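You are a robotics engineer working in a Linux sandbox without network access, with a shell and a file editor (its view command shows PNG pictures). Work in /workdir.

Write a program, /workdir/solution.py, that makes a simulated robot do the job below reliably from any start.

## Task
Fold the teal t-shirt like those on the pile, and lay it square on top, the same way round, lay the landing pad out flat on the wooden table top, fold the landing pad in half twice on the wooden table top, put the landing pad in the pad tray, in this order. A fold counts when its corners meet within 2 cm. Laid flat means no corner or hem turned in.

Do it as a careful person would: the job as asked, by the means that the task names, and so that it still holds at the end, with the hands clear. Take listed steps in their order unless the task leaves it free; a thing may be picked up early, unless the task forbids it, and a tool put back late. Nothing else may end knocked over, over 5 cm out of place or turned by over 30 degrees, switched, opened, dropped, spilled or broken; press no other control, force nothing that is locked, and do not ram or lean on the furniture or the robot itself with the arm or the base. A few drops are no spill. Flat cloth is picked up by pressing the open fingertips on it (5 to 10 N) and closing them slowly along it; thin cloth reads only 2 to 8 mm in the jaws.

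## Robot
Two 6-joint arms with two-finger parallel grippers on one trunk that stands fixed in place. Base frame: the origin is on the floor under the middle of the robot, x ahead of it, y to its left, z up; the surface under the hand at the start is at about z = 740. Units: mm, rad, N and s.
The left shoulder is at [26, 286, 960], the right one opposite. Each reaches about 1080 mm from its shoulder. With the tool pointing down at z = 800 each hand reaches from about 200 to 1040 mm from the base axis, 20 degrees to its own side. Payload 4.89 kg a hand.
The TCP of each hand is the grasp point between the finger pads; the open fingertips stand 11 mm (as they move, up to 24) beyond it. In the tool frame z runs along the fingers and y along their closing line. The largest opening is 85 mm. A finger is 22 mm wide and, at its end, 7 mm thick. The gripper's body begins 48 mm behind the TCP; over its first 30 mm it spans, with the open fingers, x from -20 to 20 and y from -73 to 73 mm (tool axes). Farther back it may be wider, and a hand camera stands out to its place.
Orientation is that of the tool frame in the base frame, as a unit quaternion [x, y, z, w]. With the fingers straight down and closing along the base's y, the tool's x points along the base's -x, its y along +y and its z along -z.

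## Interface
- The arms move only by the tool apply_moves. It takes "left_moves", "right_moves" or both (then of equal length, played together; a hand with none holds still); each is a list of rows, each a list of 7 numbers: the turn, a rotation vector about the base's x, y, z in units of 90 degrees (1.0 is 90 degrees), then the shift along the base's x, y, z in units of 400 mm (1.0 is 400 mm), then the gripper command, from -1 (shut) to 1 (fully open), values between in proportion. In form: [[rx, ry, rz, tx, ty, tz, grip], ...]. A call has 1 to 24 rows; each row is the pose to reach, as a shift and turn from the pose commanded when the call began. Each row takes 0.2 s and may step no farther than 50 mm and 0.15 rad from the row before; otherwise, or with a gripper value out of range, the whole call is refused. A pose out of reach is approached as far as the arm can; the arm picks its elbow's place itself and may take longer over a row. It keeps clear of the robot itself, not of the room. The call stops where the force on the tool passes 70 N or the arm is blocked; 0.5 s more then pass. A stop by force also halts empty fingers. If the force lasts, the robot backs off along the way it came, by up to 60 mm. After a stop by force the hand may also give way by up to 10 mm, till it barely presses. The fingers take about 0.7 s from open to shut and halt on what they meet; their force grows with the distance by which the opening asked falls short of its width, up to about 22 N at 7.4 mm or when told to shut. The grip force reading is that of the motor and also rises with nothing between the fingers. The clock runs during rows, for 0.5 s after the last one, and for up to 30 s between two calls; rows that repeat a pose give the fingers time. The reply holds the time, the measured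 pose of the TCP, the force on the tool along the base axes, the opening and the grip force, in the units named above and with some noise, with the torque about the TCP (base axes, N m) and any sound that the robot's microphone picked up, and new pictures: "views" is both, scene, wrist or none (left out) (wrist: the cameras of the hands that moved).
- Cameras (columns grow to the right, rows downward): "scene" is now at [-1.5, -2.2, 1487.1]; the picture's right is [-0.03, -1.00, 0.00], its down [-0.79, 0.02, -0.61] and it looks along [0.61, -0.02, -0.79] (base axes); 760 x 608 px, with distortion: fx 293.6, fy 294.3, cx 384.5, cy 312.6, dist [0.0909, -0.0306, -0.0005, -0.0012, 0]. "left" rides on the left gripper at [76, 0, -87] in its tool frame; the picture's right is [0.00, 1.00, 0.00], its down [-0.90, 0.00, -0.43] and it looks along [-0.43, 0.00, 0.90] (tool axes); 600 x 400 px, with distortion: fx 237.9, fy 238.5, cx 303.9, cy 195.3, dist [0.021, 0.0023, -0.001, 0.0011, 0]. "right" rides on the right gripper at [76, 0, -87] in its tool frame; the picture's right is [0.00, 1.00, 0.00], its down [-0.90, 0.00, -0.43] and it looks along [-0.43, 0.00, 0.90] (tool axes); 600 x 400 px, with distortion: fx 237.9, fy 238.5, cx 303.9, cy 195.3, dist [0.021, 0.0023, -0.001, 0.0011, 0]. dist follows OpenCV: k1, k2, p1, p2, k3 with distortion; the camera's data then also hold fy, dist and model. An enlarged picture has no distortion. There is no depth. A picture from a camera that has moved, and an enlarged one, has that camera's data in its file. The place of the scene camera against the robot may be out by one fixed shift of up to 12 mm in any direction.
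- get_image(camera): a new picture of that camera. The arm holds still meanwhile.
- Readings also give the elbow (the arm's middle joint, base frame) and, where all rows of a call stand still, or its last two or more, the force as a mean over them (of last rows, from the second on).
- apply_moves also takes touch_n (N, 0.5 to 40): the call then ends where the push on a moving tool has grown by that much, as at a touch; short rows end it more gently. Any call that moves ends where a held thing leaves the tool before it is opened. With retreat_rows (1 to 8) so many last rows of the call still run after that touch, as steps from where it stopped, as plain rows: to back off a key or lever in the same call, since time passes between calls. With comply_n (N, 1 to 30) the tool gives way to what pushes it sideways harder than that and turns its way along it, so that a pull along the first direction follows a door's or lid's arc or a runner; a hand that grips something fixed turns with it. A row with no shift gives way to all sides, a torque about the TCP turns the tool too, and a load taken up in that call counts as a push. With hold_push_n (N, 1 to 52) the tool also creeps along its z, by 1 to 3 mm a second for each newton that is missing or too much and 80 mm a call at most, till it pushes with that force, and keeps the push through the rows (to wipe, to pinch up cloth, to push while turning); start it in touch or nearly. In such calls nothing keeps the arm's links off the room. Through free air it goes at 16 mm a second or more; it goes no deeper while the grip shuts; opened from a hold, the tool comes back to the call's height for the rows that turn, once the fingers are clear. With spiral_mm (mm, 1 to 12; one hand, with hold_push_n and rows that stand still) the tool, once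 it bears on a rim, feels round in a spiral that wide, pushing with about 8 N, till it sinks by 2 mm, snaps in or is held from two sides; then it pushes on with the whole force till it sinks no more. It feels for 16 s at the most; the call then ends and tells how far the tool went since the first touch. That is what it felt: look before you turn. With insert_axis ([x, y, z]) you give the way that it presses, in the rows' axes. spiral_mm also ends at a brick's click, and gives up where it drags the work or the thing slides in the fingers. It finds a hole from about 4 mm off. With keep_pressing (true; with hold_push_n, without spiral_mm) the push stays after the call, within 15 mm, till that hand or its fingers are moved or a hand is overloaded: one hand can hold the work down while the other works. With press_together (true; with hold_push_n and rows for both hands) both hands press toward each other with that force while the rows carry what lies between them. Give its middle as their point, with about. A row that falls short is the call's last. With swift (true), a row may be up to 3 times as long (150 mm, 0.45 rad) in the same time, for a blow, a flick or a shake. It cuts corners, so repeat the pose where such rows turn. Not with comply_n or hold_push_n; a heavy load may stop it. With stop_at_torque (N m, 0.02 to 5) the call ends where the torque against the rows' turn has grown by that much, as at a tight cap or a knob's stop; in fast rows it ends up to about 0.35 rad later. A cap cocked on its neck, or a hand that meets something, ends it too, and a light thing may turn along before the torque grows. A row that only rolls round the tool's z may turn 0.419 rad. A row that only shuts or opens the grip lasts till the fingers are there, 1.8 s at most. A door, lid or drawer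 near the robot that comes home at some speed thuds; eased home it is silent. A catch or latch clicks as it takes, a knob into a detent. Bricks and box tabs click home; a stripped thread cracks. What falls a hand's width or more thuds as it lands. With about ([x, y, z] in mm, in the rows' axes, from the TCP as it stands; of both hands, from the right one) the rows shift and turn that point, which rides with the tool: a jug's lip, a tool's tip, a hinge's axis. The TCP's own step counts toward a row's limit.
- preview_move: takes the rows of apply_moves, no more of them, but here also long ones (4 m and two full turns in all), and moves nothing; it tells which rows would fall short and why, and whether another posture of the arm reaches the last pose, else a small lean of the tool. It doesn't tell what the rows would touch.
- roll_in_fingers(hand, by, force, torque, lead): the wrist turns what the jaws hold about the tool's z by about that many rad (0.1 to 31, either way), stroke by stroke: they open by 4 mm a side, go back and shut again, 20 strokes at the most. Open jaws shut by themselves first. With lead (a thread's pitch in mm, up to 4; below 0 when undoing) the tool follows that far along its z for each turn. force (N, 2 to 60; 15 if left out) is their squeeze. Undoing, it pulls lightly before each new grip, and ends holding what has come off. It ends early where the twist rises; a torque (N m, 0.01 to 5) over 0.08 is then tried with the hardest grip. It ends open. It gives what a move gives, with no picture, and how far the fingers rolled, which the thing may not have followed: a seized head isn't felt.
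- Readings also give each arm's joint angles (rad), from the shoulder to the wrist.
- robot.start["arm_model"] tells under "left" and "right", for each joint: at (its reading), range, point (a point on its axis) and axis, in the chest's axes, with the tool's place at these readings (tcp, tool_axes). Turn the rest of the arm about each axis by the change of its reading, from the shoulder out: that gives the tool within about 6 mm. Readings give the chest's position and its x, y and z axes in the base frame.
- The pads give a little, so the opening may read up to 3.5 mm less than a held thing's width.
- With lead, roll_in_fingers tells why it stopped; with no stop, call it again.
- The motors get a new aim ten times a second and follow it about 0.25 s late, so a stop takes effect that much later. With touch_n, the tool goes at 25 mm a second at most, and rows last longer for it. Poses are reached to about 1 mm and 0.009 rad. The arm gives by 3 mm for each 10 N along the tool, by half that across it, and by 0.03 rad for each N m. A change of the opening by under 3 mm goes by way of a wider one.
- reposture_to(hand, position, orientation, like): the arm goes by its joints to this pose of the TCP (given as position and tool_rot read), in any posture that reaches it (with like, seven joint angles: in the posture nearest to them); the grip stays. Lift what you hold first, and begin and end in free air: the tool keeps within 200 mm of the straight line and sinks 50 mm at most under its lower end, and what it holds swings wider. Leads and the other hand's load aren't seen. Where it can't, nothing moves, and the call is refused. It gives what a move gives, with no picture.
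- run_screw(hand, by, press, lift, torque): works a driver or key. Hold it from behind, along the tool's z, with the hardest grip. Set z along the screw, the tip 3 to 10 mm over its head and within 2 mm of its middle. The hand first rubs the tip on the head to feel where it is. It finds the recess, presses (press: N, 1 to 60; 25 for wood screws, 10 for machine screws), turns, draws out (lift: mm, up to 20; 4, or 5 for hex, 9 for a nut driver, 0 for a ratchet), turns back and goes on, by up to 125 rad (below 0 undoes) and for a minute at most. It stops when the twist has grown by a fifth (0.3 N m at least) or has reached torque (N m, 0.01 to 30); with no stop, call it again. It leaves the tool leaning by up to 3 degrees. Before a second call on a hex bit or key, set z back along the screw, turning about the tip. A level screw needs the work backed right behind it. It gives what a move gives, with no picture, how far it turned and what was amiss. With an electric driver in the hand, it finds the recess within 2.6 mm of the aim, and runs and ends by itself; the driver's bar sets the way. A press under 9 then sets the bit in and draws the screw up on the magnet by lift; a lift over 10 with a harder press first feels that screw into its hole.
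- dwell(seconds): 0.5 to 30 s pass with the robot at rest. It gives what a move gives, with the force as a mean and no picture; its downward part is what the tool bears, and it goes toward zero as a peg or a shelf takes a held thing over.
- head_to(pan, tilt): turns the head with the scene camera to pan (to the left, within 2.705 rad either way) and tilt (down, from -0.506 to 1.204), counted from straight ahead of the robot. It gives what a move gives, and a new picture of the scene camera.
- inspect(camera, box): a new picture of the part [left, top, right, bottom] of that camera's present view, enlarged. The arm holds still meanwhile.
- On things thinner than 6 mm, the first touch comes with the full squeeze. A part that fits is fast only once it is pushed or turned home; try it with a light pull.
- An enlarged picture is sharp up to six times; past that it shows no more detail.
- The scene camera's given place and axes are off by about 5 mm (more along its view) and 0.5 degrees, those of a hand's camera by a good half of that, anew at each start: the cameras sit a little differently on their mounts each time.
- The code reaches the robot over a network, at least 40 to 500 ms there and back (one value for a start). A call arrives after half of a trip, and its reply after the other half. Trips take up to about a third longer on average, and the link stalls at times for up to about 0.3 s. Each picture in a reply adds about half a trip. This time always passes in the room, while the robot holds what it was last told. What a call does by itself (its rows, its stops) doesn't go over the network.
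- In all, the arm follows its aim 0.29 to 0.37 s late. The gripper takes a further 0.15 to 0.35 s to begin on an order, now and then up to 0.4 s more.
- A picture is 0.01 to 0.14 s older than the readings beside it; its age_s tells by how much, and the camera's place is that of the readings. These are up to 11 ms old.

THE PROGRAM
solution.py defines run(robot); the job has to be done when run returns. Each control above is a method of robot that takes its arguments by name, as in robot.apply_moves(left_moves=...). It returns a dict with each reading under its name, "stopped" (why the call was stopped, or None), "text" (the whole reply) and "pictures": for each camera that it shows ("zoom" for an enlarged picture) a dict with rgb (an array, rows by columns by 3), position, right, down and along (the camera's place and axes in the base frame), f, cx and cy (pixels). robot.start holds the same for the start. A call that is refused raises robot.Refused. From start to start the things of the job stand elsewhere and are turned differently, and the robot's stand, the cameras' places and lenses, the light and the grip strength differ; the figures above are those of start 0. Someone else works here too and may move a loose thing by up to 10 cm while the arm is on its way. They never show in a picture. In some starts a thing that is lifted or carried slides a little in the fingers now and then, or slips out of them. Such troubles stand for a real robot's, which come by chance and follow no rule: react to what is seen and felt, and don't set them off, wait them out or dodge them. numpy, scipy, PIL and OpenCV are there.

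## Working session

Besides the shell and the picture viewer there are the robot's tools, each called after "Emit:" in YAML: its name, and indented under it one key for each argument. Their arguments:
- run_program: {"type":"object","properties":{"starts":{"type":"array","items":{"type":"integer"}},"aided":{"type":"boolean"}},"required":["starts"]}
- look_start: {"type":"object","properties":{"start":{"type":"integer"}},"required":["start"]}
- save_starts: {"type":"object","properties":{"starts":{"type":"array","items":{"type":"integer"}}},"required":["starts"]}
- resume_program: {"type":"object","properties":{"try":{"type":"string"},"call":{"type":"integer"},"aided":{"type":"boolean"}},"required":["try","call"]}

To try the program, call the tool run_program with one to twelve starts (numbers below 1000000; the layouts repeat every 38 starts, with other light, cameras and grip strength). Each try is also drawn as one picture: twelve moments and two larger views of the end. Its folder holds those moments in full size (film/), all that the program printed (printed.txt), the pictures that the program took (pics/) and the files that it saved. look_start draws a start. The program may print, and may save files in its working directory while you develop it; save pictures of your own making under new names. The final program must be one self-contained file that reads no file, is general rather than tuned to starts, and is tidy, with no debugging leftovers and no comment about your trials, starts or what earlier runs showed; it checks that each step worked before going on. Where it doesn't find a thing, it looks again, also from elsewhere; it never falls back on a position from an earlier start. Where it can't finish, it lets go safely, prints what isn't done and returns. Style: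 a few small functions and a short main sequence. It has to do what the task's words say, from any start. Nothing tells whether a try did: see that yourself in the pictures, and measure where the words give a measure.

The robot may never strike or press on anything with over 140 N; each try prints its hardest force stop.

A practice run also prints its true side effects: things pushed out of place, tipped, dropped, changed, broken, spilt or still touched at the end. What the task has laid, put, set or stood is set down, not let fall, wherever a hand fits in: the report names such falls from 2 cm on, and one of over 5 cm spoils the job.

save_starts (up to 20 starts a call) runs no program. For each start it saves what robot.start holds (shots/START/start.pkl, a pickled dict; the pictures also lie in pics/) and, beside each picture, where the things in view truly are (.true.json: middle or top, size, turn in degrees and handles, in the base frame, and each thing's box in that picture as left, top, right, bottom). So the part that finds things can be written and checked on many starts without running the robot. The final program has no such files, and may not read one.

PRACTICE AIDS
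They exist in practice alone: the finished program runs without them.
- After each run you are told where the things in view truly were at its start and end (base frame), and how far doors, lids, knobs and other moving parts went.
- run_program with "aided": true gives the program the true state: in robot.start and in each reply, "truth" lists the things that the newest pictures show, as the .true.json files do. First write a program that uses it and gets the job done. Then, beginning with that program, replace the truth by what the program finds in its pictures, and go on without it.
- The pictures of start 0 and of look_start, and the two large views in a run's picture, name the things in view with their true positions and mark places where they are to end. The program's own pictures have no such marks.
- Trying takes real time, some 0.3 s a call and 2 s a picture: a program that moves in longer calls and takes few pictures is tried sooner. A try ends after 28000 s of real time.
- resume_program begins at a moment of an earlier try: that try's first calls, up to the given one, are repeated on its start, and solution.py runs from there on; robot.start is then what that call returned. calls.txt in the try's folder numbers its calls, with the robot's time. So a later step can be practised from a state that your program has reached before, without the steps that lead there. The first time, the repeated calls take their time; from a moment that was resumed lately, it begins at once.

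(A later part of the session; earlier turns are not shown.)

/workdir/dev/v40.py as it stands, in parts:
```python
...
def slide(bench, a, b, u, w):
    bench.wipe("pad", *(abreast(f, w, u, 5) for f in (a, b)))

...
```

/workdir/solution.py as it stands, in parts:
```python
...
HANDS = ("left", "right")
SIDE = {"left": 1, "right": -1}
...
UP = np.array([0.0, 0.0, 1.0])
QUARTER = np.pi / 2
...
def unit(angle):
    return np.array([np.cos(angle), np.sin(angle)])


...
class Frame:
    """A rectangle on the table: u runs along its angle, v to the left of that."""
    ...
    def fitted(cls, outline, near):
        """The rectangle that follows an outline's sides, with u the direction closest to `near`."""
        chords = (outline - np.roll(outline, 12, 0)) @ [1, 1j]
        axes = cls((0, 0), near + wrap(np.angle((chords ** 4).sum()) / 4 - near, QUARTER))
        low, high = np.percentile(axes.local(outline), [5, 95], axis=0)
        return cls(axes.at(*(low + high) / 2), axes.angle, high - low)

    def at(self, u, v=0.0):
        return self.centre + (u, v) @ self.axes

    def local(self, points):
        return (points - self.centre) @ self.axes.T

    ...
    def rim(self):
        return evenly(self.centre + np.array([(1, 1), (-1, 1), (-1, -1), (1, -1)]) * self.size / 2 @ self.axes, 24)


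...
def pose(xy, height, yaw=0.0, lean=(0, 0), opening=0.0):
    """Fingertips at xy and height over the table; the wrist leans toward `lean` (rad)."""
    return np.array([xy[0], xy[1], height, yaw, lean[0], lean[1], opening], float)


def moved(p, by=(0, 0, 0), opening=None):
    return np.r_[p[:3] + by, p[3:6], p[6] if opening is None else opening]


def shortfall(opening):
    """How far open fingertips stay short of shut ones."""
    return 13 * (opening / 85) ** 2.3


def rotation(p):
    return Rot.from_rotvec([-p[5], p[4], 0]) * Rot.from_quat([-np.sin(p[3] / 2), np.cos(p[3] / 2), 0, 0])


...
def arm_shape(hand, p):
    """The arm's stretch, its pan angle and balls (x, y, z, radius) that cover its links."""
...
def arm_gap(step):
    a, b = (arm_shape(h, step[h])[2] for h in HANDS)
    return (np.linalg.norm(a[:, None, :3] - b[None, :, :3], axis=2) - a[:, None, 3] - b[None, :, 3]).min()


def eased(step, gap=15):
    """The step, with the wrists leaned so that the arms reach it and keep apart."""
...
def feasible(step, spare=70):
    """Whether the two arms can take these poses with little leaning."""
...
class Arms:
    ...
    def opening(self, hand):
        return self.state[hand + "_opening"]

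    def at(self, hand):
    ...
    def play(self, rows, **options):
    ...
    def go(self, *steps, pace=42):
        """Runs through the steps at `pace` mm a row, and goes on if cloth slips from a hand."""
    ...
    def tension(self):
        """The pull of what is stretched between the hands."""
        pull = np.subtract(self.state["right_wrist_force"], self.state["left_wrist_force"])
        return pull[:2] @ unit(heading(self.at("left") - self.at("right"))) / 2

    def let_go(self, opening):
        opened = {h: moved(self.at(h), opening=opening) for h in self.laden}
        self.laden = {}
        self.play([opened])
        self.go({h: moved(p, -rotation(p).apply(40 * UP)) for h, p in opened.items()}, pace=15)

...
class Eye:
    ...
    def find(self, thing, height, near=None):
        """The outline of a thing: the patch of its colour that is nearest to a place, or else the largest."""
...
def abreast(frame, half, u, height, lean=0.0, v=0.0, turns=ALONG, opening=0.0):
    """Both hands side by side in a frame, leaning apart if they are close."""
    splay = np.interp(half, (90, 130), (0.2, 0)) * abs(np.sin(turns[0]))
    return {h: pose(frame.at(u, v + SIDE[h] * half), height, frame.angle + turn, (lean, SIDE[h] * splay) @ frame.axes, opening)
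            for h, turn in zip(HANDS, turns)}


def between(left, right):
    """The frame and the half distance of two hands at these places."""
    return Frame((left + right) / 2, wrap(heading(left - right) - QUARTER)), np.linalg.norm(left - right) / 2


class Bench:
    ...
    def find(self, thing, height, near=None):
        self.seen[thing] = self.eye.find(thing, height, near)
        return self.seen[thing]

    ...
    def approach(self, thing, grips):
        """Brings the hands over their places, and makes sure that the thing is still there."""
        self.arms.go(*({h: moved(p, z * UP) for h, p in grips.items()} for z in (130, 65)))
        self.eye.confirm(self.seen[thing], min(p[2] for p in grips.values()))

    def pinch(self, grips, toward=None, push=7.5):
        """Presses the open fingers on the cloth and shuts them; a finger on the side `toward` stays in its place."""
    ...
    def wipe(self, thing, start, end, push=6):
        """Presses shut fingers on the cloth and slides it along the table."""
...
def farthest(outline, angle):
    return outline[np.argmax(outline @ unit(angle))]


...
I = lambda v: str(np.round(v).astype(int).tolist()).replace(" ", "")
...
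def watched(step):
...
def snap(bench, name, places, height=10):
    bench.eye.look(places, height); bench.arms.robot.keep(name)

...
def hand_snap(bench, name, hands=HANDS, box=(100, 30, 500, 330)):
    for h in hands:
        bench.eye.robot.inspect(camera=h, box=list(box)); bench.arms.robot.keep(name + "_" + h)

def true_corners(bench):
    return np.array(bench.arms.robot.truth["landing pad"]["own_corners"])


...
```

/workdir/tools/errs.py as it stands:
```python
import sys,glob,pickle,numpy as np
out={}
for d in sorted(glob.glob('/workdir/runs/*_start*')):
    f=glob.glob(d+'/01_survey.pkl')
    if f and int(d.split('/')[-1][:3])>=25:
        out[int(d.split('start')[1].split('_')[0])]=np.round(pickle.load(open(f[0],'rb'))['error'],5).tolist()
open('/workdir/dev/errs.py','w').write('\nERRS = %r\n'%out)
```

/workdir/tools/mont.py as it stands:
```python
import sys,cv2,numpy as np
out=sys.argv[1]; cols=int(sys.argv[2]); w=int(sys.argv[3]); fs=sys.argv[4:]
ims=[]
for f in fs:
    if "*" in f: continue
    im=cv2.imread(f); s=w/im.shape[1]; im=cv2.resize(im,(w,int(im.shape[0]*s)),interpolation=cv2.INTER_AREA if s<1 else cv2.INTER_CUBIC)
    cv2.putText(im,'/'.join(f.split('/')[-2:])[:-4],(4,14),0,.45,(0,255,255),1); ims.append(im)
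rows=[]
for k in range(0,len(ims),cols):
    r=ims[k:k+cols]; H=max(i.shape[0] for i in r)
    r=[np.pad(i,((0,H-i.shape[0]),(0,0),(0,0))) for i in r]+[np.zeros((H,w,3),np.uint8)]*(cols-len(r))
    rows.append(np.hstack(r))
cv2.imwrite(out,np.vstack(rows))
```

```bash
cd /workdir && cat dev/v40.py; echo ------; cat dev/spy.py; echo ------; cat dev/padonly.py; echo -----; cat dev/res.py; echo ----; cat tools/rb.sh tools/last.sh tools/build.sh tools/steps.sh; echo; cat tools/layers.py; cat tools/sub.py; cat dev/x.py
```

```text
D, WIDE, END, LEAN, BACK, TWIST, SNAP = 21, 78, (-155, 25), 0.8, 0.0, 0.0, True
def over(f, tips, du, z, lean, opening=0):
    return {h: pose(f.at(*tips[h] + (du, 0)), z, f.angle - SIDE[h] * (1.5 * QUARTER + TWIST * max(lean, 0) / LEAN), (-lean, SIDE[h] * max(-lean, 0)) @ f.axes, opening) for h in HANDS}

def carry(f, tips):
    return [over(f, tips, u - 175, z, l * LEAN) for u, z, l in ((150, 60, 0), (60, 135, .3), (-20, 145, .6), (-105, 90, .9), (*END, 1))]

def slide(bench, a, b, u, w):
    bench.wipe("pad", *(abreast(f, w, u, 5) for f in (a, b)))

def fold_over(bench, half):
    arms = bench.arms
    o = bench.find("pad", 5); f = Frame.fitted(o, half.angle)
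    l = f.local(o); end = np.percentile(l[:, 0], 97); sides = f.edges(o, end - 25)
    tips = {h: np.array([end, s]) - D / 2 ** .5 * np.array([1, SIDE[h]]) for h, s in zip(HANDS, sides)}
    print("STEP before", I(f.local(true_corners(bench)[:, :2])), I(tips["left"]), I(tips["right"]))
    g = over(f, tips, 0, 1, -BACK, WIDE)
    bench.approach("pad", g)
    bench.pinch(g, push=6)
    def note(tag):
        snap(bench, tag, Frame(f.centre, f.angle, (400, 250)).rim(), 30); c = true_corners(bench)
        print("STEP", tag, I(f.local(c[:, :2])), I(c[:, 2] - 740), arms.opening("left"), arms.opening("right"), "T %.1f" % arms.tension())
    if SNAP: hand_snap(bench, "pinched", HANDS, (150, 90, 450, 315)); note("pinched")
    way = carry(f, tips)
    arms.go(*way[:3], pace=20)
    if SNAP: note("top")
    arms.go(*way[3:], pace=16)
    note("down")
    if SNAP: hand_snap(bench, "down", HANDS, (100, 60, 500, 360))
    arms.let_go(24)
    return Frame.fitted(bench.find("pad", 10), f.angle)
fold_over = watched(fold_over)

def resumed(bench):
    half = Frame.fitted(bench.find("pad", 5), 0.7)
    if half.centre[0] < 600:
        goal = Frame((690, -30), 0.35)
        bench.wipe("pad", *({h: pose(f.at(SIDE[h] * 130, SIDE[h] * 50), 5, 0) for h in HANDS} for f in (half, goal)))
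        half = goal
    fold_over(bench, half)
------


import pickle, time, sys, os, re, traceback
T0 = time.time(); BUDGET = 9999
STD = ("time_s", "left_", "right_", "chest", "head", "left joints", "right joints", "stops so far")
np.set_printoptions(suppress=True, precision=2, linewidth=200)
I = lambda v: str(np.round(v).astype(int).tolist()).replace(" ", "")
_m = re.search(r"start(\d+)", os.getcwd()); K = int(_m.group(1)) if _m else 0


class Spy:
    def __init__(s, robot):
        s.r = robot; s.start = robot.start; s.Refused = robot.Refused; s.truth = {}; s.n = 0; s.calls = 0; s.last = robot.start; s.zoom = None
        sys.stdout = open("log.txt", "w", buffering=1)
        s.note(robot.start)

    def note(s, r):
        t = r.get("truth") or []
        for o in t if isinstance(t, list) else t.get("things", []):
            if o["name"].startswith("folded") and o["centre"][2] < 760: continue
            s.truth.setdefault(o["name"], {}).update(o)
            old = s.truth.get("_" + o["name"])
            if "corners" in o and (old is None or np.abs(np.array(old) - o["own_corners"]).max() > 2):
                s.truth["_" + o["name"]] = o["own_corners"]
                print("    TRUE", o["name"][:4], str([o["own_corners"], o.get("neck"), o["top_z"], o["lies_open"]]).replace(".0,", ",").replace(".0]", "]").replace(" ", ""))

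    def __getattr__(s, name):
        def call(**kw):
            if s.last["time_s"] - s.start["time_s"] > BUDGET: raise TimeoutError("budget")
            r = getattr(s.r, name)(**kw)
            s.calls += 1
            if name == "apply_moves":
                s.last = r
                for l in r["text"].split("\n"):
                    if not l.startswith(STD): print("   ! call", s.calls, l[:200])
                s.say("   hold" if "hold_push_n" in kw else "      ")
            s.zoom = r.get("pictures", {}).get("zoom", s.zoom)
            s.note(r)
            return r
        return call

    def say(s, tag=""):
        L = s.last
        print(tag, "#%d t=%.0f w=%.0f" % (s.calls, L["time_s"], time.time() - T0), *["%s %s F%s o%.1f g%.0f" % (h[0], I(L[h + "_position"]), I(L[h + "_wrist_force"]), L[h + "_opening"], L[h + "_grip_force"]) for h in HANDS])

    def keep(s, name):
        s.n += 1
        name = "%02d_%s" % (s.n, name)
        pickle.dump({**s.zoom, "truth": s.truth, "error": s.bench.eye.error}, open(name + ".pkl", "wb"))
        cv2.imwrite(name + ".png", s.zoom["rgb"][:, :, ::-1])


FITS = []
_fitted = Frame.fitted.__func__
def _fit(cls, outline, near):
    FITS.append(_fitted(cls, outline, near)); return FITS[-1]
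Frame.fitted = classmethod(_fit)


def spread(c3):
    d = np.linalg.norm(c3[:, None] - c3, axis=2)
    return d.max() if d.max() < 250 else np.sort(d)[:, 1].max()


def watched(step):
    def inner(bench, *a, **k):
        s = bench.arms.robot; s.bench = bench; name = step.__name__; verdict = "ok"; out = None
        print("BEGIN", name, "#%d" % s.calls)
        try:
            out = step(bench, *a, **k)
            return out
        except Exception as e:
            verdict = "FAIL " + str(e); raise
        finally:
            if name in ("draw_out", "shake_out") and verdict == "ok": Frame.fitted(bench.find("pad", 2), 0)
            if name != "even_corners": s.keep(name)
            f = FITS[-1] if FITS else Frame((0, 0), 0); t = ""
            shirt = name in SHIRT_STEPS
            o = s.truth.get("teal t-shirt" if shirt else "landing pad")
            if name == "corner_stack": f = a[0]; t = "seen %s %s " % (I(out[0]), I(out[1])) if out else ""
            if name == "even_corners" and out is not None: t = "apart %.0f " % out
            if o and name != "survey":
                c3 = np.array(o["own_corners"]); c = f.local(c3[:, :2])
                if shirt: t = "corners %s neck %s" % (I(c), I(f.local(o["neck"][:2])))
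                elif name in ("lay_flat", "draw_out", "hang_out", "shake_out"): t = "sides " + I(np.linalg.norm(c - np.roll(c, 1, 0), axis=1)) + " diag " + I(np.linalg.norm(c[:2] - c[2:], axis=1)) + " turn %.1f" % heading((c3[3] - c3[0])[:2])
                elif name == "fold_once": t = "pairs %s %s max %.0f" % (I(c[0] - c[3]), I(c[1] - c[2]), spread(c3))
                elif name == "corner_stack": t += "true %s z %s max %.0f" % (I(c[np.abs(c).max(1) < 80]), I(c3[:, 2] - 740), spread(c3))
                elif name == "take_doubled": t = "centres top %.1f bottom %.1f" % (c[:2, 0].mean(), c[2:, 0].mean())
                else: t += "corners %s max %.0f" % (I(c - c.mean(0)), spread(c3))
                t += " top %d open %.2f" % (o["top_z"] - 740, o["lies_open"])
            if o and name in ("survey", "stack"): t += " pile " + I(f.local(s.truth["folded teal t-shirt"]["centre"][:2]))
            print("STEP", name, "t=%.0f" % s.last["time_s"], I(f.centre), "%.2f" % f.angle, "size", I(f.size), t, verdict)
    inner.__name__ = step.__name__
    return inner


SHIRT_STEPS = ("survey", "fold_sides", "fold_across", "stack")
for _n in SHIRT_STEPS + ("hang_out", "draw_out", "shake_out", "lay_flat", "fold_once", "take_doubled", "fold_again", "corner_stack", "even_corners", "put_in_tray"): globals()[_n] = watched(globals()[_n])
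_run = run
def run(robot):
    try: _run(Spy(robot))
    except Exception: print("Gave up", traceback.format_exc()[-400:].replace("\n", "|"))
------

def dump(bench):
    a = bench.arms
    o = bench.find("t-shirt", 3); c = o.mean(0); p = bench.seen["pile"].mean(0)
    a.go({"right": pose(c, 100, 0, opening=48)}, {"right": pose(c, 0, 0, opening=48)})
    now = a.at("right"); a.play([{"right": moved(now, opening=x)} for x in (48, 0, 0)], hold_push_n=7.5)
    a.go({"right": pose(c + (0, -100), 330)}, {"right": pose(p + (0, -200), 330)}, {"right": pose(p + (0, -200), 300, opening=60)}, pace=46)
    del bench.seen["t-shirt"]

def snap(bench, name, places, height=10):
    bench.eye.look(places, height); bench.arms.robot.keep(name)

def run(robot):
    bench = Bench(Spy(robot))
    try:
        survey(bench); dump(bench); trial(bench)
    except Exception as e:
        print("Gave up", traceback.format_exc()[-600:] if not isinstance(e, Failed) else e)

STARTS = [76, 78, 79, 80, 83, 84, 85, 86, 88, 89, 92, 98]
VAR = STARTS.index(K) if K in STARTS else 0

def hand_snap(bench, name, hands=HANDS, box=(100, 30, 500, 330)):
    for h in hands:
        bench.eye.robot.inspect(camera=h, box=list(box)); bench.arms.robot.keep(name + "_" + h)

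def true_corners(bench):
    return np.array(bench.arms.robot.truth["landing pad"]["own_corners"])


def trial(bench, first=True):
    pad = attempt(1, fold_pad, bench, iter([first]))
    tray = attempt(2, put_in_tray, bench, pad)
    attempt(2, even_corners, bench, tray.angle + 1.5 * QUARTER, TRAY_FLOOR)
    bench.find("pad", 10); bench.arms.robot.keep("end")
-----

def run(robot):
    robot.start.setdefault("pictures", {})
    for h in HANDS: robot.start["pictures"].setdefault(h, {"rgb": np.zeros((400, 600, 3))})
    bench = Bench(Spy(robot)); bench.arms.robot.bench = bench
    bench.eye.error = np.array(ERRS[K])
    try:
        bench.arms.park(); bench.eye.turn(0)
        bench.table = hull(np.vstack(bench.eye.look().outlines(["wood"], 0)))
        resumed(bench)
    except Exception as e:
        print("Gave up", traceback.format_exc()[-600:] if not isinstance(e, Failed) else e)
----
#!/bin/sh
cd /workdir && tools/build.sh dev/spy.py dev/padonly.py dev/errs.py dev/res.py "$@"; date
#!/bin/sh
cd /workdir && date; d=$(ls -d runs/* | tail -1); echo $d; rm -f $d/*take_doubled.png; grep -E "STEP|Gave|   !|Error" $d/log.txt | cut -c1-200; python3 tools/layers.py ${d#runs/}; python3 tools/mont.py my/m.png 4 400 $d/[0-9]*.png
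#!/bin/sh
cd /workdir && cat src/*.py "$@" > solution.py && python3 -m py_compile solution.py && wc -l solution.py
#!/bin/sh
# steps.sh RUN [pattern]
cd /workdir; for d in runs/$1_*; do echo "== ${d#*start} L$(( ${d#*start} % 38 ))"; grep -E "^(STEP (${2:-.})|VAR|Gave|   !|[A-Za-z]*Error)" $d/log.txt | sed -E 's/^STEP //; s/t=[0-9]+ \[[-0-9,]*\] [-0-9.]* //; s/size \[0,0\] //; s/ ok$//; s/; the commanded.*//; s/ \(the readings.*//; /^(corner_stack|take_d)/s/ top [0-9]+ open [0-9.]+//; s/^corner_stack/ cs/' | cut -c1-170; done

import sys,re,numpy as np
for d in sys.argv[1:]:
    print(d); on=False; last=''
    for l in open(f'/workdir/runs/{d}/log.txt'):
        if 'BEGIN take_doubled' in l or 'BEGIN fold_again' in l: on=True
        if 'STEP fold_again' in l: break
        if '#' in l: last=l
        if 'TRUE land' in l:
            c=np.array(eval(l.split('land ')[1])[0],float)
            if not on: c0=c; continue
            m=re.findall(r'[lr] (\[[-\d,]+\]) F(\[[-\d,]+\]) o([\d.]+) g(\d+)',last)
            if not m: continue
            L,R=np.array(eval(m[0][0])),np.array(eval(m[1][0])); v=(L-R)[:2]/np.linalg.norm((L-R)[:2]); A=np.array([[v[1],-v[0],0],[v[0],v[1],0],[0,0,1]])
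            I=lambda x:np.round(A@x).astype(int).tolist()
            print('  h',L[2]-764,'o',m[0][2],m[1][2],'c0-c3',I(c[0]-c[3]),'c1-c2',I(c[1]-c[2]),'len top %d bottom %d'%(np.linalg.norm(c[0]-c[1]),np.linalg.norm(c[2]-c[3])))
import glob
def sub(a, b):
    hits=[p for p in glob.glob('/workdir/src/*.py') if a in open(p).read()]
    assert len(hits)==1 and open(hits[0]).read().count(a)==1,(a,hits)
    s=open(hits[0]).read(); open(hits[0],'w').write(s.replace(a,b))
def cut(a, z, b):
    """replace from a up to (not including) z"""
    hits=[p for p in glob.glob('/workdir/src/*.py') if a in open(p).read()]
    assert len(hits)==1,(a,hits)
    s=open(hits[0]).read(); i=s.index(a); j=s.index(z,i+1) if z else len(s)
    open(hits[0],'w').write(s[:i]+b+s[j:])
BUDGET=90; SNAP=1
```

```bash
cd /workdir && sed -i 's/Frame((690, -30), 0.35)/Frame((650, -30), 0.3)/' dev/v40.py && echo "BUDGET=120" > dev/x.py && tools/rb.sh dev/v40.py dev/x.py
```

```text
1094 solution.py
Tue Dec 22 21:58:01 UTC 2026
```

Emit:
resume_program:
  try: "030_start82"
  call: 93
  aided: true

```text
start 82: the program ran to its end; ended at 214 s after 33 calls; force stops 0; side effects: none; picture: runs/040_start82/film.png
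truly, at the start (base frame, mm): teal t-shirt middle [556.0, -100.0, 742.0], its own corners (two of the hem, then the upper outer ends) [[325.0, 67.0, 742.0], [325.0, -267.0, 742.0], [671.0, -352.0, 743.0], [671.0, 152.0, 743.0]], the middle of its top edge [759.0, -100.0, 742.0], 100% lying open; landing pad middle [477.0, 309.0, 741.0], its own corners [[291.0, 514.0, 741.0], [277.0, 132.0, 741.0], [653.0, 111.0, 745.0], [668.0, 492.0, 747.0]], 100% lying open; wooden table top top [655.0, -100.0, 740.0], turned -90.0 degrees; pad tray top [810.0, 490.0, 744.0], turned 25.0 degrees; pad tray middle [810.0, 490.0, 757.0], turned 25.0 degrees
truly, at the end (base frame, mm): teal t-shirt middle [496.0, -731.0, 772.0], its own corners (two of the hem, then the upper outer ends) [[432.0, -710.0, 741.0], [461.0, -790.0, 742.0], [508.0, -774.0, 741.0], [480.0, -651.0, 741.0]], the middle of its top edge [545.0, -736.0, 742.0], 20% lying open; landing pad middle [544.0, -68.0, 746.0], its own corners [[394.0, -36.0, 741.0], [464.0, -2.0, 743.0], [453.0, -14.0, 741.0], [429.0, -20.0, 760.0]], 31% lying open; wooden table top top [655.0, -100.0, 740.0], turned -90.0 degrees; pad tray top [810.0, 490.0, 744.0], turned 25.0 degrees; folded teal t-shirt middle [495.0, -505.0, 771.0], turned -89.0 degrees; folded teal t-shirt middle [505.0, -501.0, 750.0], turned -91.0 degrees; pad tray middle [810.0, 490.0, 757.0], turned 25.0 degrees
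```

```bash
cd /workdir && tools/last.sh
```

```text
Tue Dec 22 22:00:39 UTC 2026
runs/040_start82
STEP before [[196,88],[-171,89],[-187,81],[186,86]] [178,75] [178,-80]
STEP pinched [[182,76],[-157,90],[-174,84],[189,82]] [19,3,1,1] 4.4 3.8 T 1.5
STEP top [[-24,76],[-157,90],[-174,84],[-12,64]] [162,3,1,133] 4.0 3.8 T 1.5
STEP down [[-163,76],[-159,91],[-174,84],[-142,61]] [41,3,1,20] 4.0 3.3 T 2.0
STEP fold_over t=213 [531,-73] 0.41 size [236,192] corners [[-45,0],[33,3],[18,-4],[-6,1]] max 78 top 42 open 0.31 ok
040_start82
```

View /workdir/my/m.png

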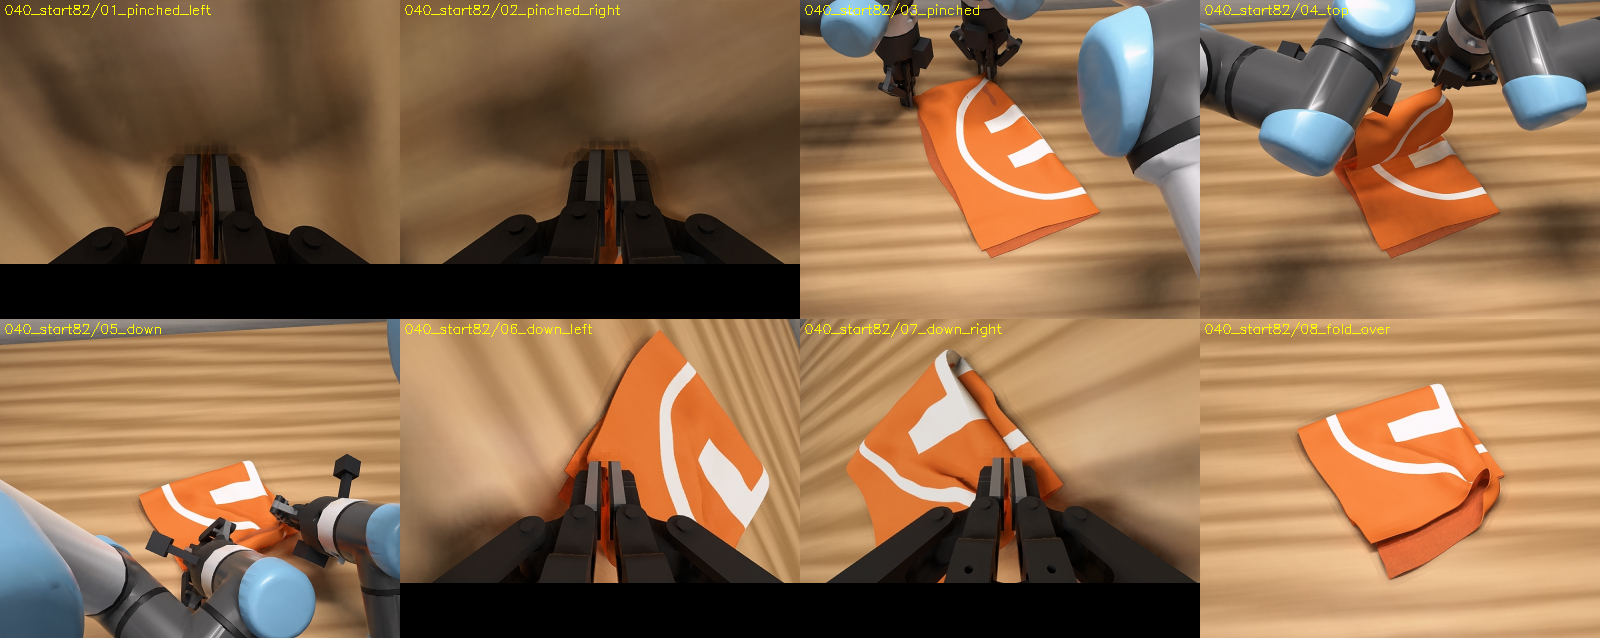

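```bash
cd /workdir && cat > dev/v41.py <<'E'
D, WIDE, SNAP, DOWN, OPEN = 21, 78, True, 8, 78
WAY = [(-135, 420), (-130, 365), (85, 185)]
def tents(f, half, u, z, v=0.0, opening=0.0):
    return abreast(f, half, u, z, 0, v, (-QUARTER / 2, QUARTER / 2), opening)
def upright(step):
    return {h: np.r_[p[:4], 0, 0, p[6]] for h, p in step.items()}

def fold_over(bench, half):
    arms = bench.arms
    o = bench.find("pad", 5); f = Frame.fitted(o, half.angle)
    tips = [farthest(o, f.angle + a) - D * unit(f.angle + a) for a in (1.5 * QUARTER, 2.5 * QUARTER)]
    line, w = between(*tips)
    print("STEP before", I(line.local(true_corners(bench)[:, :2])), "w %.0f" % w, line.angle)
    g = upright(tents(line, w, 0, 1, 0, WIDE))
    print("STEP feas", feasible(g), arm_gap(g), eased(g))
    bench.approach("pad", g)
    bench.pinch(g, push=6)
    def note(tag, f):
        snap(bench, tag, Frame(f.centre, f.angle, (350, 300)).rim(), 60); c = true_corners(bench)
        print("STEP", tag, I(f.local(c[:, :2])), I(c[:, 2] - 740), arms.opening("left"), arms.opening("right"), "T %.1f" % arms.tension())
    if SNAP: hand_snap(bench, "pinched", HANDS, (150, 90, 450, 315)); note("pinched", line)
    goal = Frame((600, 20), 0.5)
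    way = [upright(tents(goal, w, *p)) for p in WAY]
    arms.go(upright(tents(line, w, 20, 60)), upright(tents(line, w, 130, 300)), *[way[0]] * 4, pace=28)
    if SNAP: note("hang", goal)
    arms.go(*way[1:], pace=20)
    note("half", goal)
    if SNAP: hand_snap(bench, "half", ["left"], (0, 0, 600, 400))
    c = true_corners(bench); low = goal.local(c[np.argsort(c[:, 2])[:2], :2].mean(0))
    u, v = low + np.array([1, -1]) * D / 2 ** .5 - (0, w)
    arms.go(*(upright(tents(goal, w, u + du, z, v)) for du, z in ((85, 145), (30, 85), (3, 30), (0, DOWN))), pace=16)
    note("down", goal)
    if SNAP: hand_snap(bench, "down", HANDS, (100, 60, 500, 360))
    arms.go(*(upright(tents(goal, w, u, DOWN, v, o)) for o in (15, 30, 45, 60)), pace=8)
    arms.let_go(60)
    out = Frame.fitted(bench.find("pad", 10), goal.angle); note("end", goal)
    return out
fold_over = watched(fold_over)

def resumed(bench):
    fold_over(bench, Frame.fitted(bench.find("pad", 5), 0.7))
E
tools/rb.sh dev/v41.py dev/x.py; python3 - <<'E'
import solution as S, numpy as np
from solution import *
for ang in (0.3,0.5,0.7,0.86):
  for c in ((553,11),(650,50),(600,-50)):
    f=Frame(c,ang); g=upright(tents(f,78,-175,1,0,78)); e=eased(g)
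    print(ang,c,feasible(g),round(arm_gap(g)),e['left'][4:6],e['right'][4:6])
goal=Frame((600,20),.5)
for p in WAY+[(-80,8)]:
    g=upright(tents(goal,78,*p)); print(p,feasible(g),round(arm_gap(g)))
E
```

```text
1094 solution.py
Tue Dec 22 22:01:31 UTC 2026
0.3 (553, 11) True 45 [0. 0.] [0. 0.]
0.3 (650, 50) True 45 [0. 0.] [0. 0.]
0.3 (600, -50) True 45 [0. 0.] [0. 0.]
0.5 (553, 11) True 45 [0. 0.] [0. 0.]
0.5 (650, 50) True 45 [0. 0.] [0. 0.]
0.5 (600, -50) True 45 [0. 0.] [0. 0.]
0.7 (553, 11) True 45 [0. 0.] [0. 0.]
0.7 (650, 50) True 45 [0. 0.] [0. 0.]
0.7 (600, -50) True 44 [0. 0.] [0. 0.]
0.86 (553, 11) True 40 [0. 0.] [0. 0.]
0.86 (650, 50) True 42 [0. 0.] [0. 0.]
0.86 (600, -50) True 26 [0. 0.] [0. 0.]
(-135, 420) True 45
(-130, 365) True 45
(85, 185) True 45
(-80, 8) True 45
```

Emit:
resume_program:
  try: "030_start82"
  call: 93
  aided: true

```text
start 82: the program ran to its end; ended at 204 s after 30 calls; force stops 0; side effects: none; picture: runs/041_start82/film.png
truly, at the start (base frame, mm): teal t-shirt middle [556.0, -100.0, 742.0], its own corners (two of the hem, then the upper outer ends) [[325.0, 67.0, 742.0], [325.0, -267.0, 742.0], [671.0, -352.0, 743.0], [671.0, 152.0, 743.0]], the middle of its top edge [759.0, -100.0, 742.0], 100% lying open; landing pad middle [477.0, 309.0, 741.0], its own corners [[291.0, 514.0, 741.0], [277.0, 132.0, 741.0], [653.0, 111.0, 745.0], [668.0, 492.0, 747.0]], 100% lying open; wooden table top top [655.0, -100.0, 740.0], turned -90.0 degrees; pad tray top [810.0, 490.0, 744.0], turned 25.0 degrees; pad tray middle [810.0, 490.0, 757.0], turned 25.0 degrees
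truly, at the end (base frame, mm): teal t-shirt middle [496.0, -731.0, 772.0], its own corners (two of the hem, then the upper outer ends) [[432.0, -710.0, 741.0], [461.0, -790.0, 742.0], [508.0, -774.0, 741.0], [480.0, -651.0, 741.0]], the middle of its top edge [545.0, -736.0, 742.0], 20% lying open; landing pad middle [617.0, -36.0, 752.0], its own corners [[500.0, 32.0, 741.0], [509.0, -20.0, 745.0], [511.0, -15.0, 756.0], [499.0, -43.0, 741.0]], 27% lying open; wooden table top top [655.0, -100.0, 740.0], turned -90.0 degrees; pad tray top [810.0, 490.0, 744.0], turned 25.0 degrees; folded teal t-shirt middle [495.0, -505.0, 771.0], turned -89.0 degrees; folded teal t-shirt middle [505.0, -501.0, 750.0], turned -91.0 degrees; pad tray middle [810.0, 490.0, 757.0], turned 25.0 degrees
```

```bash
cd /workdir && tools/last.sh
```

```text
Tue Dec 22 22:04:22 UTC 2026
runs/041_start82
STEP before [[373,101],[-7,96],[-13,90],[363,97]] w 76 0.8628576019440342
STEP feas True 35.74866955906798 {'left': array([385.73, -76.67,   1.  ,   0.08,   0.  ,   0.  ,  78.  ]), 'right': array([ 501.43, -175.7 ,    1.  ,    1.65,    0.  ,    0.  ,   78.  ])}
STEP pinched [[345,114],[-2,75],[-1,77],[355,93]] [2,5,11,1] 4.4 2.3 T 0.8
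STEP hang [[-106,46],[-140,79],[-138,80],[-112,11]] [78,421,427,66] 4.1 2.3 T 1.4
STEP half [[-88,55],[82,79],[84,79],[-117,-6]] [1,192,198,1] 4.1 2.3 T 0.7
STEP down [[-82,58],[-93,12],[-91,13],[-116,-2]] [1,11,17,1] 4.1 2.3 T 1.3
STEP end [[-82,58],[-99,9],[-95,12],[-119,-7]] [1,5,16,1] 0.0 0.0 T 0.5
STEP fold_over t=203 [612,-30] 0.49 size [201,220] corners [[16,41],[0,-9],[4,-6],[-20,-25]] max 75 top 39 open 0.27 ok
041_start82
```

View /workdir/my/m.png

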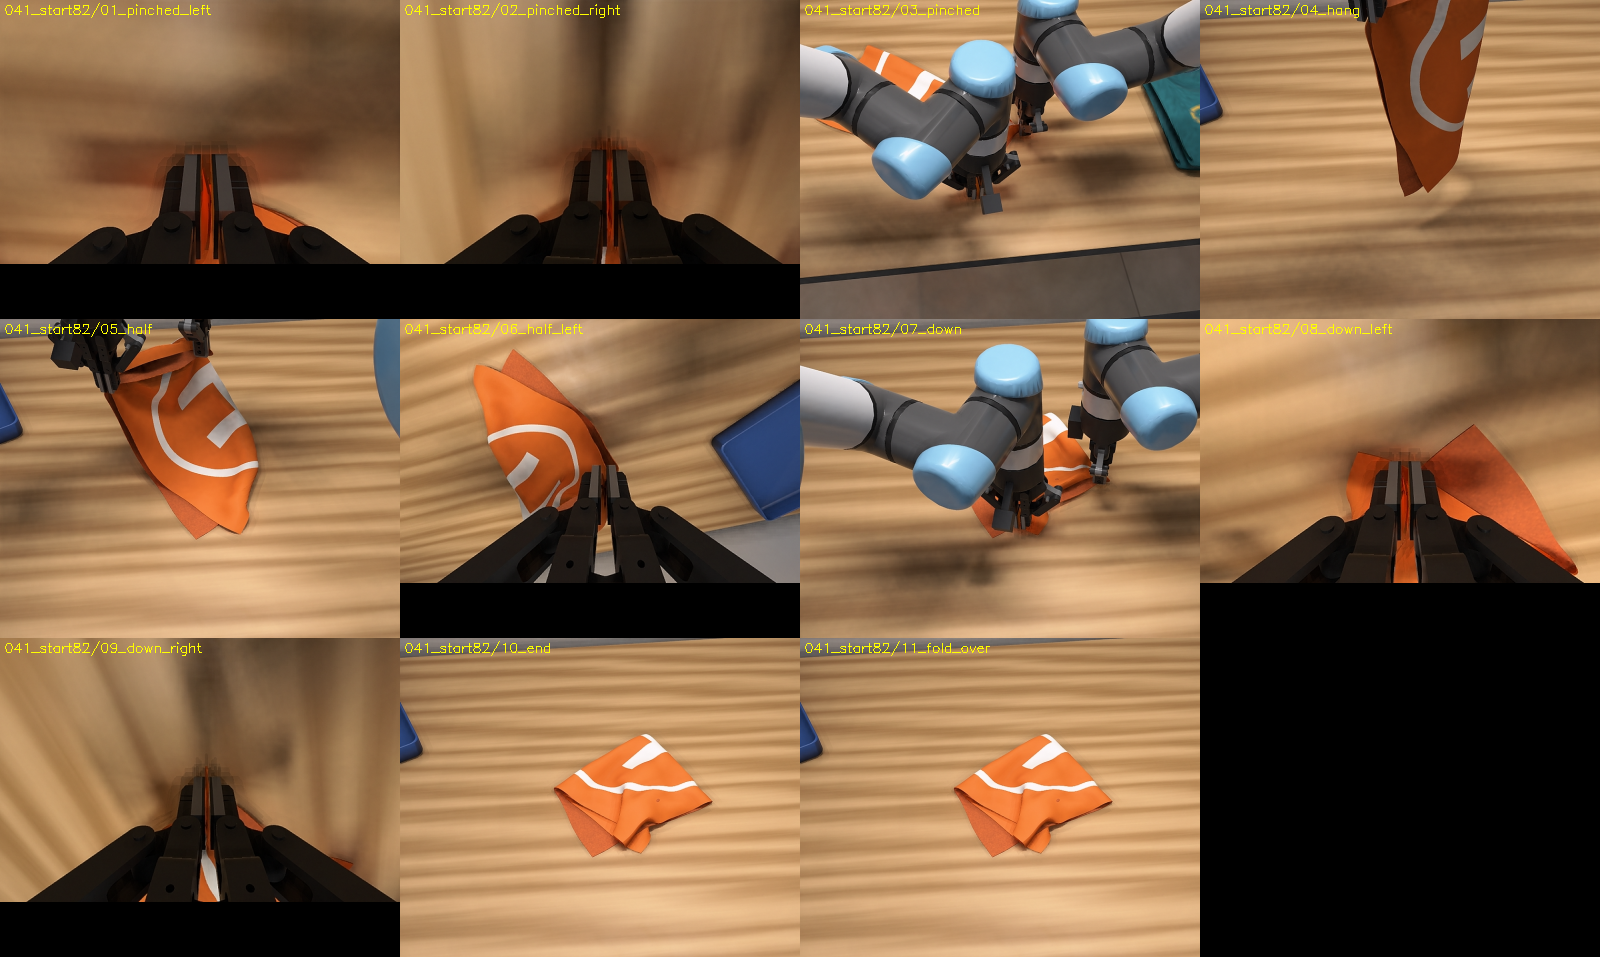

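```bash
cd /workdir && cat > dev/v42.py <<'E'
D, WIDE, BETA, GAMMA, SNAP, PUSH = 23, 78, 0.8, 0.75, True, 6
WAY = [(155, 65, .15, 0), (75, 135, .35, 0), (-10, 145, .6, 0), (-95, 95, .85, 0), (-150, 32, 1, 2)]
def over(f, w, u, z, part, inset=0, opening=0):
    out = {}
    for h, s in SIDE.items():
        lean = (1 - part) * BETA * unit(s * QUARTER / 2) + part * GAMMA * unit(s * 1.5 * QUARTER)
        out[h] = pose(f.at(u, s * (w - inset)), z, f.angle + s * QUARTER * (0.5 - part), lean @ f.axes, opening)
    return out

def tent(bench, grips, push):
    arms = bench.arms
    arms.go({h: moved(p, rotation(p).apply(shortfall(p[6]) * UP)) for h, p in grips.items()}, pace=25)
    now = arms.laden = {h: arms.at(h) for h in grips}
    rows = []
    for part in (1, 1, 1, 0.67, 0.33, 0, 0, 0):
        rows.append({h: moved(p, rotation(p).apply((shortfall(part * p[6]) - shortfall(p[6])) * UP) * (1, 1, 0), part * p[6]) for h, p in now.items()})
    arms.play(rows, hold_push_n=push, insert_axis=[0, 0, -1])
    arms.play([{h: moved(arms.at(h), 1.5 * UP) for h in grips}] * 3)

def fold_over(bench, half):
    arms = bench.arms
    o = bench.find("pad", 5); f = Frame.fitted(o, half.angle)
    tips = [farthest(o, f.angle + a) - (D + 11 * np.cos(BETA)) * unit(f.angle + a) for a in (.5 * QUARTER, -.5 * QUARTER)]
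    line, w = between(*tips); f = Frame(line.centre - 168 * f.axes[0], f.angle)
    print("STEP before", I(f.local(true_corners(bench)[:, :2])), I(f.local(tips)))
    g = over(f, w, 168, 1 + 11 * np.sin(BETA), 0, 0, WIDE)
    for h, t in zip(HANDS, tips): g[h][:2] = t
    bench.approach("pad", g)
    tent(bench, g, PUSH)
    def note(tag):
        snap(bench, tag, Frame(f.centre, f.angle, (400, 250)).rim(), 30); c = true_corners(bench)
        print("STEP", tag, I(f.local(c[:, :2])), I(c[:, 2] - 740), arms.opening("left"), arms.opening("right"), "T %.1f" % arms.tension())
    if SNAP: hand_snap(bench, "pinched", HANDS, (150, 90, 450, 315)); note("pinched")
    way = [over(f, w, *p) for p in WAY]
    arms.go(*way[:3], pace=20)
    if SNAP: note("top")
    arms.go(*way[3:], pace=16)
    note("down")
    if SNAP: hand_snap(bench, "down", HANDS, (100, 60, 500, 360))
    arms.let_go(30)
    out = Frame.fitted(bench.find("pad", 10), f.angle); c = true_corners(bench)
    print("STEP end", I(f.local(c[:, :2])), I(c[:, 2] - 740))
    return out
fold_over = watched(fold_over)

def resumed(bench):
    half = Frame.fitted(bench.find("pad", 5), 0.7)
    if half.centre[0] < 600:
        goal = Frame((650, -30), 0.3)
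        bench.wipe("pad", *({h: pose(f.at(SIDE[h] * 130, SIDE[h] * 50), 5, 0) for h in HANDS} for f in (half, goal)))
        half = goal
    fold_over(bench, half)
E
tools/rb.sh dev/v42.py dev/x.py; grep -n BEGIN runs/040_start82/log.txt; tail -36 runs/040_start82/calls.txt | cut -c1-80; python3 - <<'E'
import solution as S, numpy as np
from solution import *
for ang in (0,0.3,0.5,0.7,0.86):
  for c in ((553,11),(650,-30),(600,-100),(550,-100)):
    f=Frame(c,ang); st=[over(f,72,168,9,0,0,78)]+[over(f,72,*p) for p in WAY]
    print(ang,c,[int(feasible(g,0)) for g in st],[round(arm_gap(g)) for g in st],[round(max(arm_shape(h,g[h])[0] for h in g)) for g in st])
E
```

```text
1105 solution.py
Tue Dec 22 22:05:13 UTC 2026
9:BEGIN fold_over #9
91 157.4 s apply_moves
92 157.4 s inspect
93 162.0 s apply_moves
94 163.1 s head_to
95 163.2 s inspect
96 163.4 s inspect
97 163.6 s inspect
98 167.7 s apply_moves
99 167.7 s inspect
100 169.2 s apply_moves
101 173.0 s apply_moves
102 174.1 s apply_moves
103 178.1 s apply_moves
104 178.2 s inspect
105 178.4 s inspect
106 184.1 s apply_moves
107 185.4 s apply_moves
108 185.4 s inspect
109 187.1 s apply_moves
110 193.3 s apply_moves
111 194.6 s apply_moves
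112 194.6 s inspect
113 194.7 s inspect
114 194.8 s inspect
115 198.7 s apply_moves
116 198.7 s inspect
117 202.2 s apply_moves
118 202.2 s inspect
119 202.5 s inspect
120 202.6 s inspect
121 204.1 s apply_moves
122 205.3 s apply_moves
123 210.8 s apply_moves
124 213.2 s apply_moves
125 213.3 s inspect
126 213.5 s inspect
0 (553, 11) [1, 1, 1, 1, 1, 1] [120, 120, 116, 114, 116, 115] [732, 680, 559, 416, 273, 219]
0 (650, -30) [0, 1, 1, 1, 1, 1] [120, 120, 116, 114, 116, 115] [832, 779, 655, 511, 369, 307]
0 (600, -100) [1, 1, 1, 1, 1, 1] [120, 120, 116, 114, 116, 115] [802, 751, 633, 499, 373, 324]
0 (550, -100) [1, 1, 1, 1, 1, 1] [120, 120, 116, 114, 116, 115] [755, 704, 588, 457, 336, 294]
0.3 (553, 11) [0, 1, 1, 1, 1, 1] [120, 120, 116, 114, 116, 115] [815, 761, 634, 476, 305, 253]
0.3 (650, -30) [0, 0, 1, 1, 1, 1] [120, 120, 116, 114, 116, 115] [896, 842, 713, 554, 383, 345]
0.3 (600, -100) [0, 1, 1, 1, 1, 1] [120, 120, 116, 114, 116, 115] [831, 778, 651, 493, 387, 376]
0.3 (550, -100) [1, 1, 1, 1, 1, 1] [120, 120, 116, 114, 116, 115] [782, 729, 603, 446, 357, 353]
0.5 (553, 11) [0, 1, 1, 1, 1, 1] [120, 120, 116, 114, 116, 115] [860, 807, 679, 521, 347, 303]
0.5 (650, -30) [0, 0, 1, 1, 1, 1] [120, 120, 116, 114, 116, 115] [936, 883, 756, 600, 430, 389]
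0.5 (600, -100) [0, 1, 1, 1, 1, 1] [120, 120, 116, 114, 116, 115] [867, 815, 692, 539, 414, 426]
0.5 (550, -100) [0, 1, 1, 1, 1, 1] [120, 120, 116, 114, 116, 107] [818, 767, 644, 492, 388, 406]
0.7 (553, 11) [0, 0, 1, 1, 1, 1] [120, 120, 116, 114, 116, 115] [896, 844, 720, 567, 400, 360]
0.7 (650, -30) [0, 0, 1, 1, 1, 1] [120, 120, 116, 114, 116, 115] [966, 915, 794, 645, 486, 442]
0.7 (600, -100) [0, 0, 1, 1, 1, 1] [120, 120, 116, 114, 116, 72] [893, 844, 727, 584, 452, 483]
0.7 (550, -100) [0, 1, 1, 1, 1, 1] [120, 120, 116, 114, 116, 41] [846, 797, 680, 536, 428, 465]
0.86 (553, 11) [0, 0, 1, 1, 1, 1] [120, 120, 116, 114, 116, 107] [917, 868, 749, 603, 447, 409]
0.86 (650, -30) [0, 0, 1, 1, 1, 1] [120, 120, 116, 114, 116, 115] [983, 935, 820, 680, 534, 489]
0.86 (600, -100) [0, 0, 1, 1, 1, 1] [120, 120, 116, 114, 116, 44] [907, 861, 750, 618, 488, 531]
0.86 (550, -100) [0, 1, 1, 1, 1, 0] [120, 120, 116, 114, 116, 3] [862, 815, 704, 570, 466, 514]
```

```bash
cd /workdir && python3 - <<'E'
s=open('dev/v42.py').read()
i=s.index('def resumed')
s=s[:i]+'''def slide(bench, a, b, push=5):
    def at(t):
        f = Frame(a.centre + t * (b.centre - a.centre), a.angle + t * (b.angle - a.angle))
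        return {h: pose(f.at(SIDE[h] * 130, SIDE[h] * 50), 5, f.angle - 0.4, (0, 0.15 * SIDE[h])) for h in HANDS}
    bench.approach("pad", at(0)); bench.arms.go(at(0), pace=25)
    bench.arms.play([at(t) for t in np.r_[0, 0, np.linspace(0, 1, 16)]], hold_push_n=push)
    bench.arms.go({h: moved(bench.arms.at(h), 50 * UP) for h in HANDS})

def resumed(bench):
    half = Frame.fitted(bench.find("pad", 5), 0.5)
    if half.angle > 0.5:
        goal = Frame((580, -70), 0.1)
        slide(bench, half, goal)
        half = goal
    fold_over(bench, half)
'''
open('dev/v42.py','w').write(s)
E
tools/rb.sh dev/v42.py dev/x.py
```

```text
1113 solution.py
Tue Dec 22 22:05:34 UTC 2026
```

Emit:
resume_program:
  try: "030_start82"
  call: 93
  aided: true

```text
start 82: the program ran to its end; ended at 210 s after 31 calls; force stops 0; side effects: none; picture: runs/042_start82/film.png
truly, at the start (base frame, mm): teal t-shirt middle [556.0, -100.0, 742.0], its own corners (two of the hem, then the upper outer ends) [[325.0, 67.0, 742.0], [325.0, -267.0, 742.0], [671.0, -352.0, 743.0], [671.0, 152.0, 743.0]], the middle of its top edge [759.0, -100.0, 742.0], 100% lying open; landing pad middle [477.0, 309.0, 741.0], its own corners [[291.0, 514.0, 741.0], [277.0, 132.0, 741.0], [653.0, 111.0, 745.0], [668.0, 492.0, 747.0]], 100% lying open; wooden table top top [655.0, -100.0, 740.0], turned -90.0 degrees; pad tray top [810.0, 490.0, 744.0], turned 25.0 degrees; pad tray middle [810.0, 490.0, 757.0], turned 25.0 degrees
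truly, at the end (base frame, mm): teal t-shirt middle [496.0, -731.0, 772.0], its own corners (two of the hem, then the upper outer ends) [[432.0, -710.0, 741.0], [461.0, -790.0, 742.0], [508.0, -774.0, 741.0], [480.0, -651.0, 741.0]], the middle of its top edge [545.0, -736.0, 742.0], 20% lying open; landing pad middle [504.0, -79.0, 747.0], its own corners [[396.0, -32.0, 777.0], [398.0, 4.0, 743.0], [385.0, -5.0, 741.0], [602.0, -109.0, 761.0]], 28% lying open; wooden table top top [655.0, -100.0, 740.0], turned -90.0 degrees; pad tray top [810.0, 490.0, 744.0], turned 25.0 degrees; folded teal t-shirt middle [495.0, -505.0, 771.0], turned -89.0 degrees; folded teal t-shirt middle [505.0, -501.0, 750.0], turned -91.0 degrees; pad tray middle [810.0, 490.0, 757.0], turned 25.0 degrees
```

```bash
cd /workdir && tools/last.sh
```

```text
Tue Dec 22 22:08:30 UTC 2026
runs/042_start82
STEP before [[197,87],[-181,98],[-196,89],[185,97]] [[171,65],[165,-65]]
STEP pinched [[188,83],[-169,100],[-183,94],[185,80]] [2,3,1,1] 2.8 4.5 T 0.4
STEP top [[10,65],[-169,100],[-183,94],[65,-52]] [153,3,1,1] 2.8 2.5 T 3.8
STEP down [[-142,54],[-169,100],[-183,94],[11,-49]] [55,3,1,23] 2.1 2.5 T 2.1
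STEP end [[-177,65],[-169,100],[-183,94],[11,-49]] [37,3,1,21]
STEP fold_over t=210 [495,-73] 0.16 size [213,191] corners [[-48,11],[-40,47],[-54,40],[143,-98]] max 241 top 37 open 0.28 ok
042_start82
```

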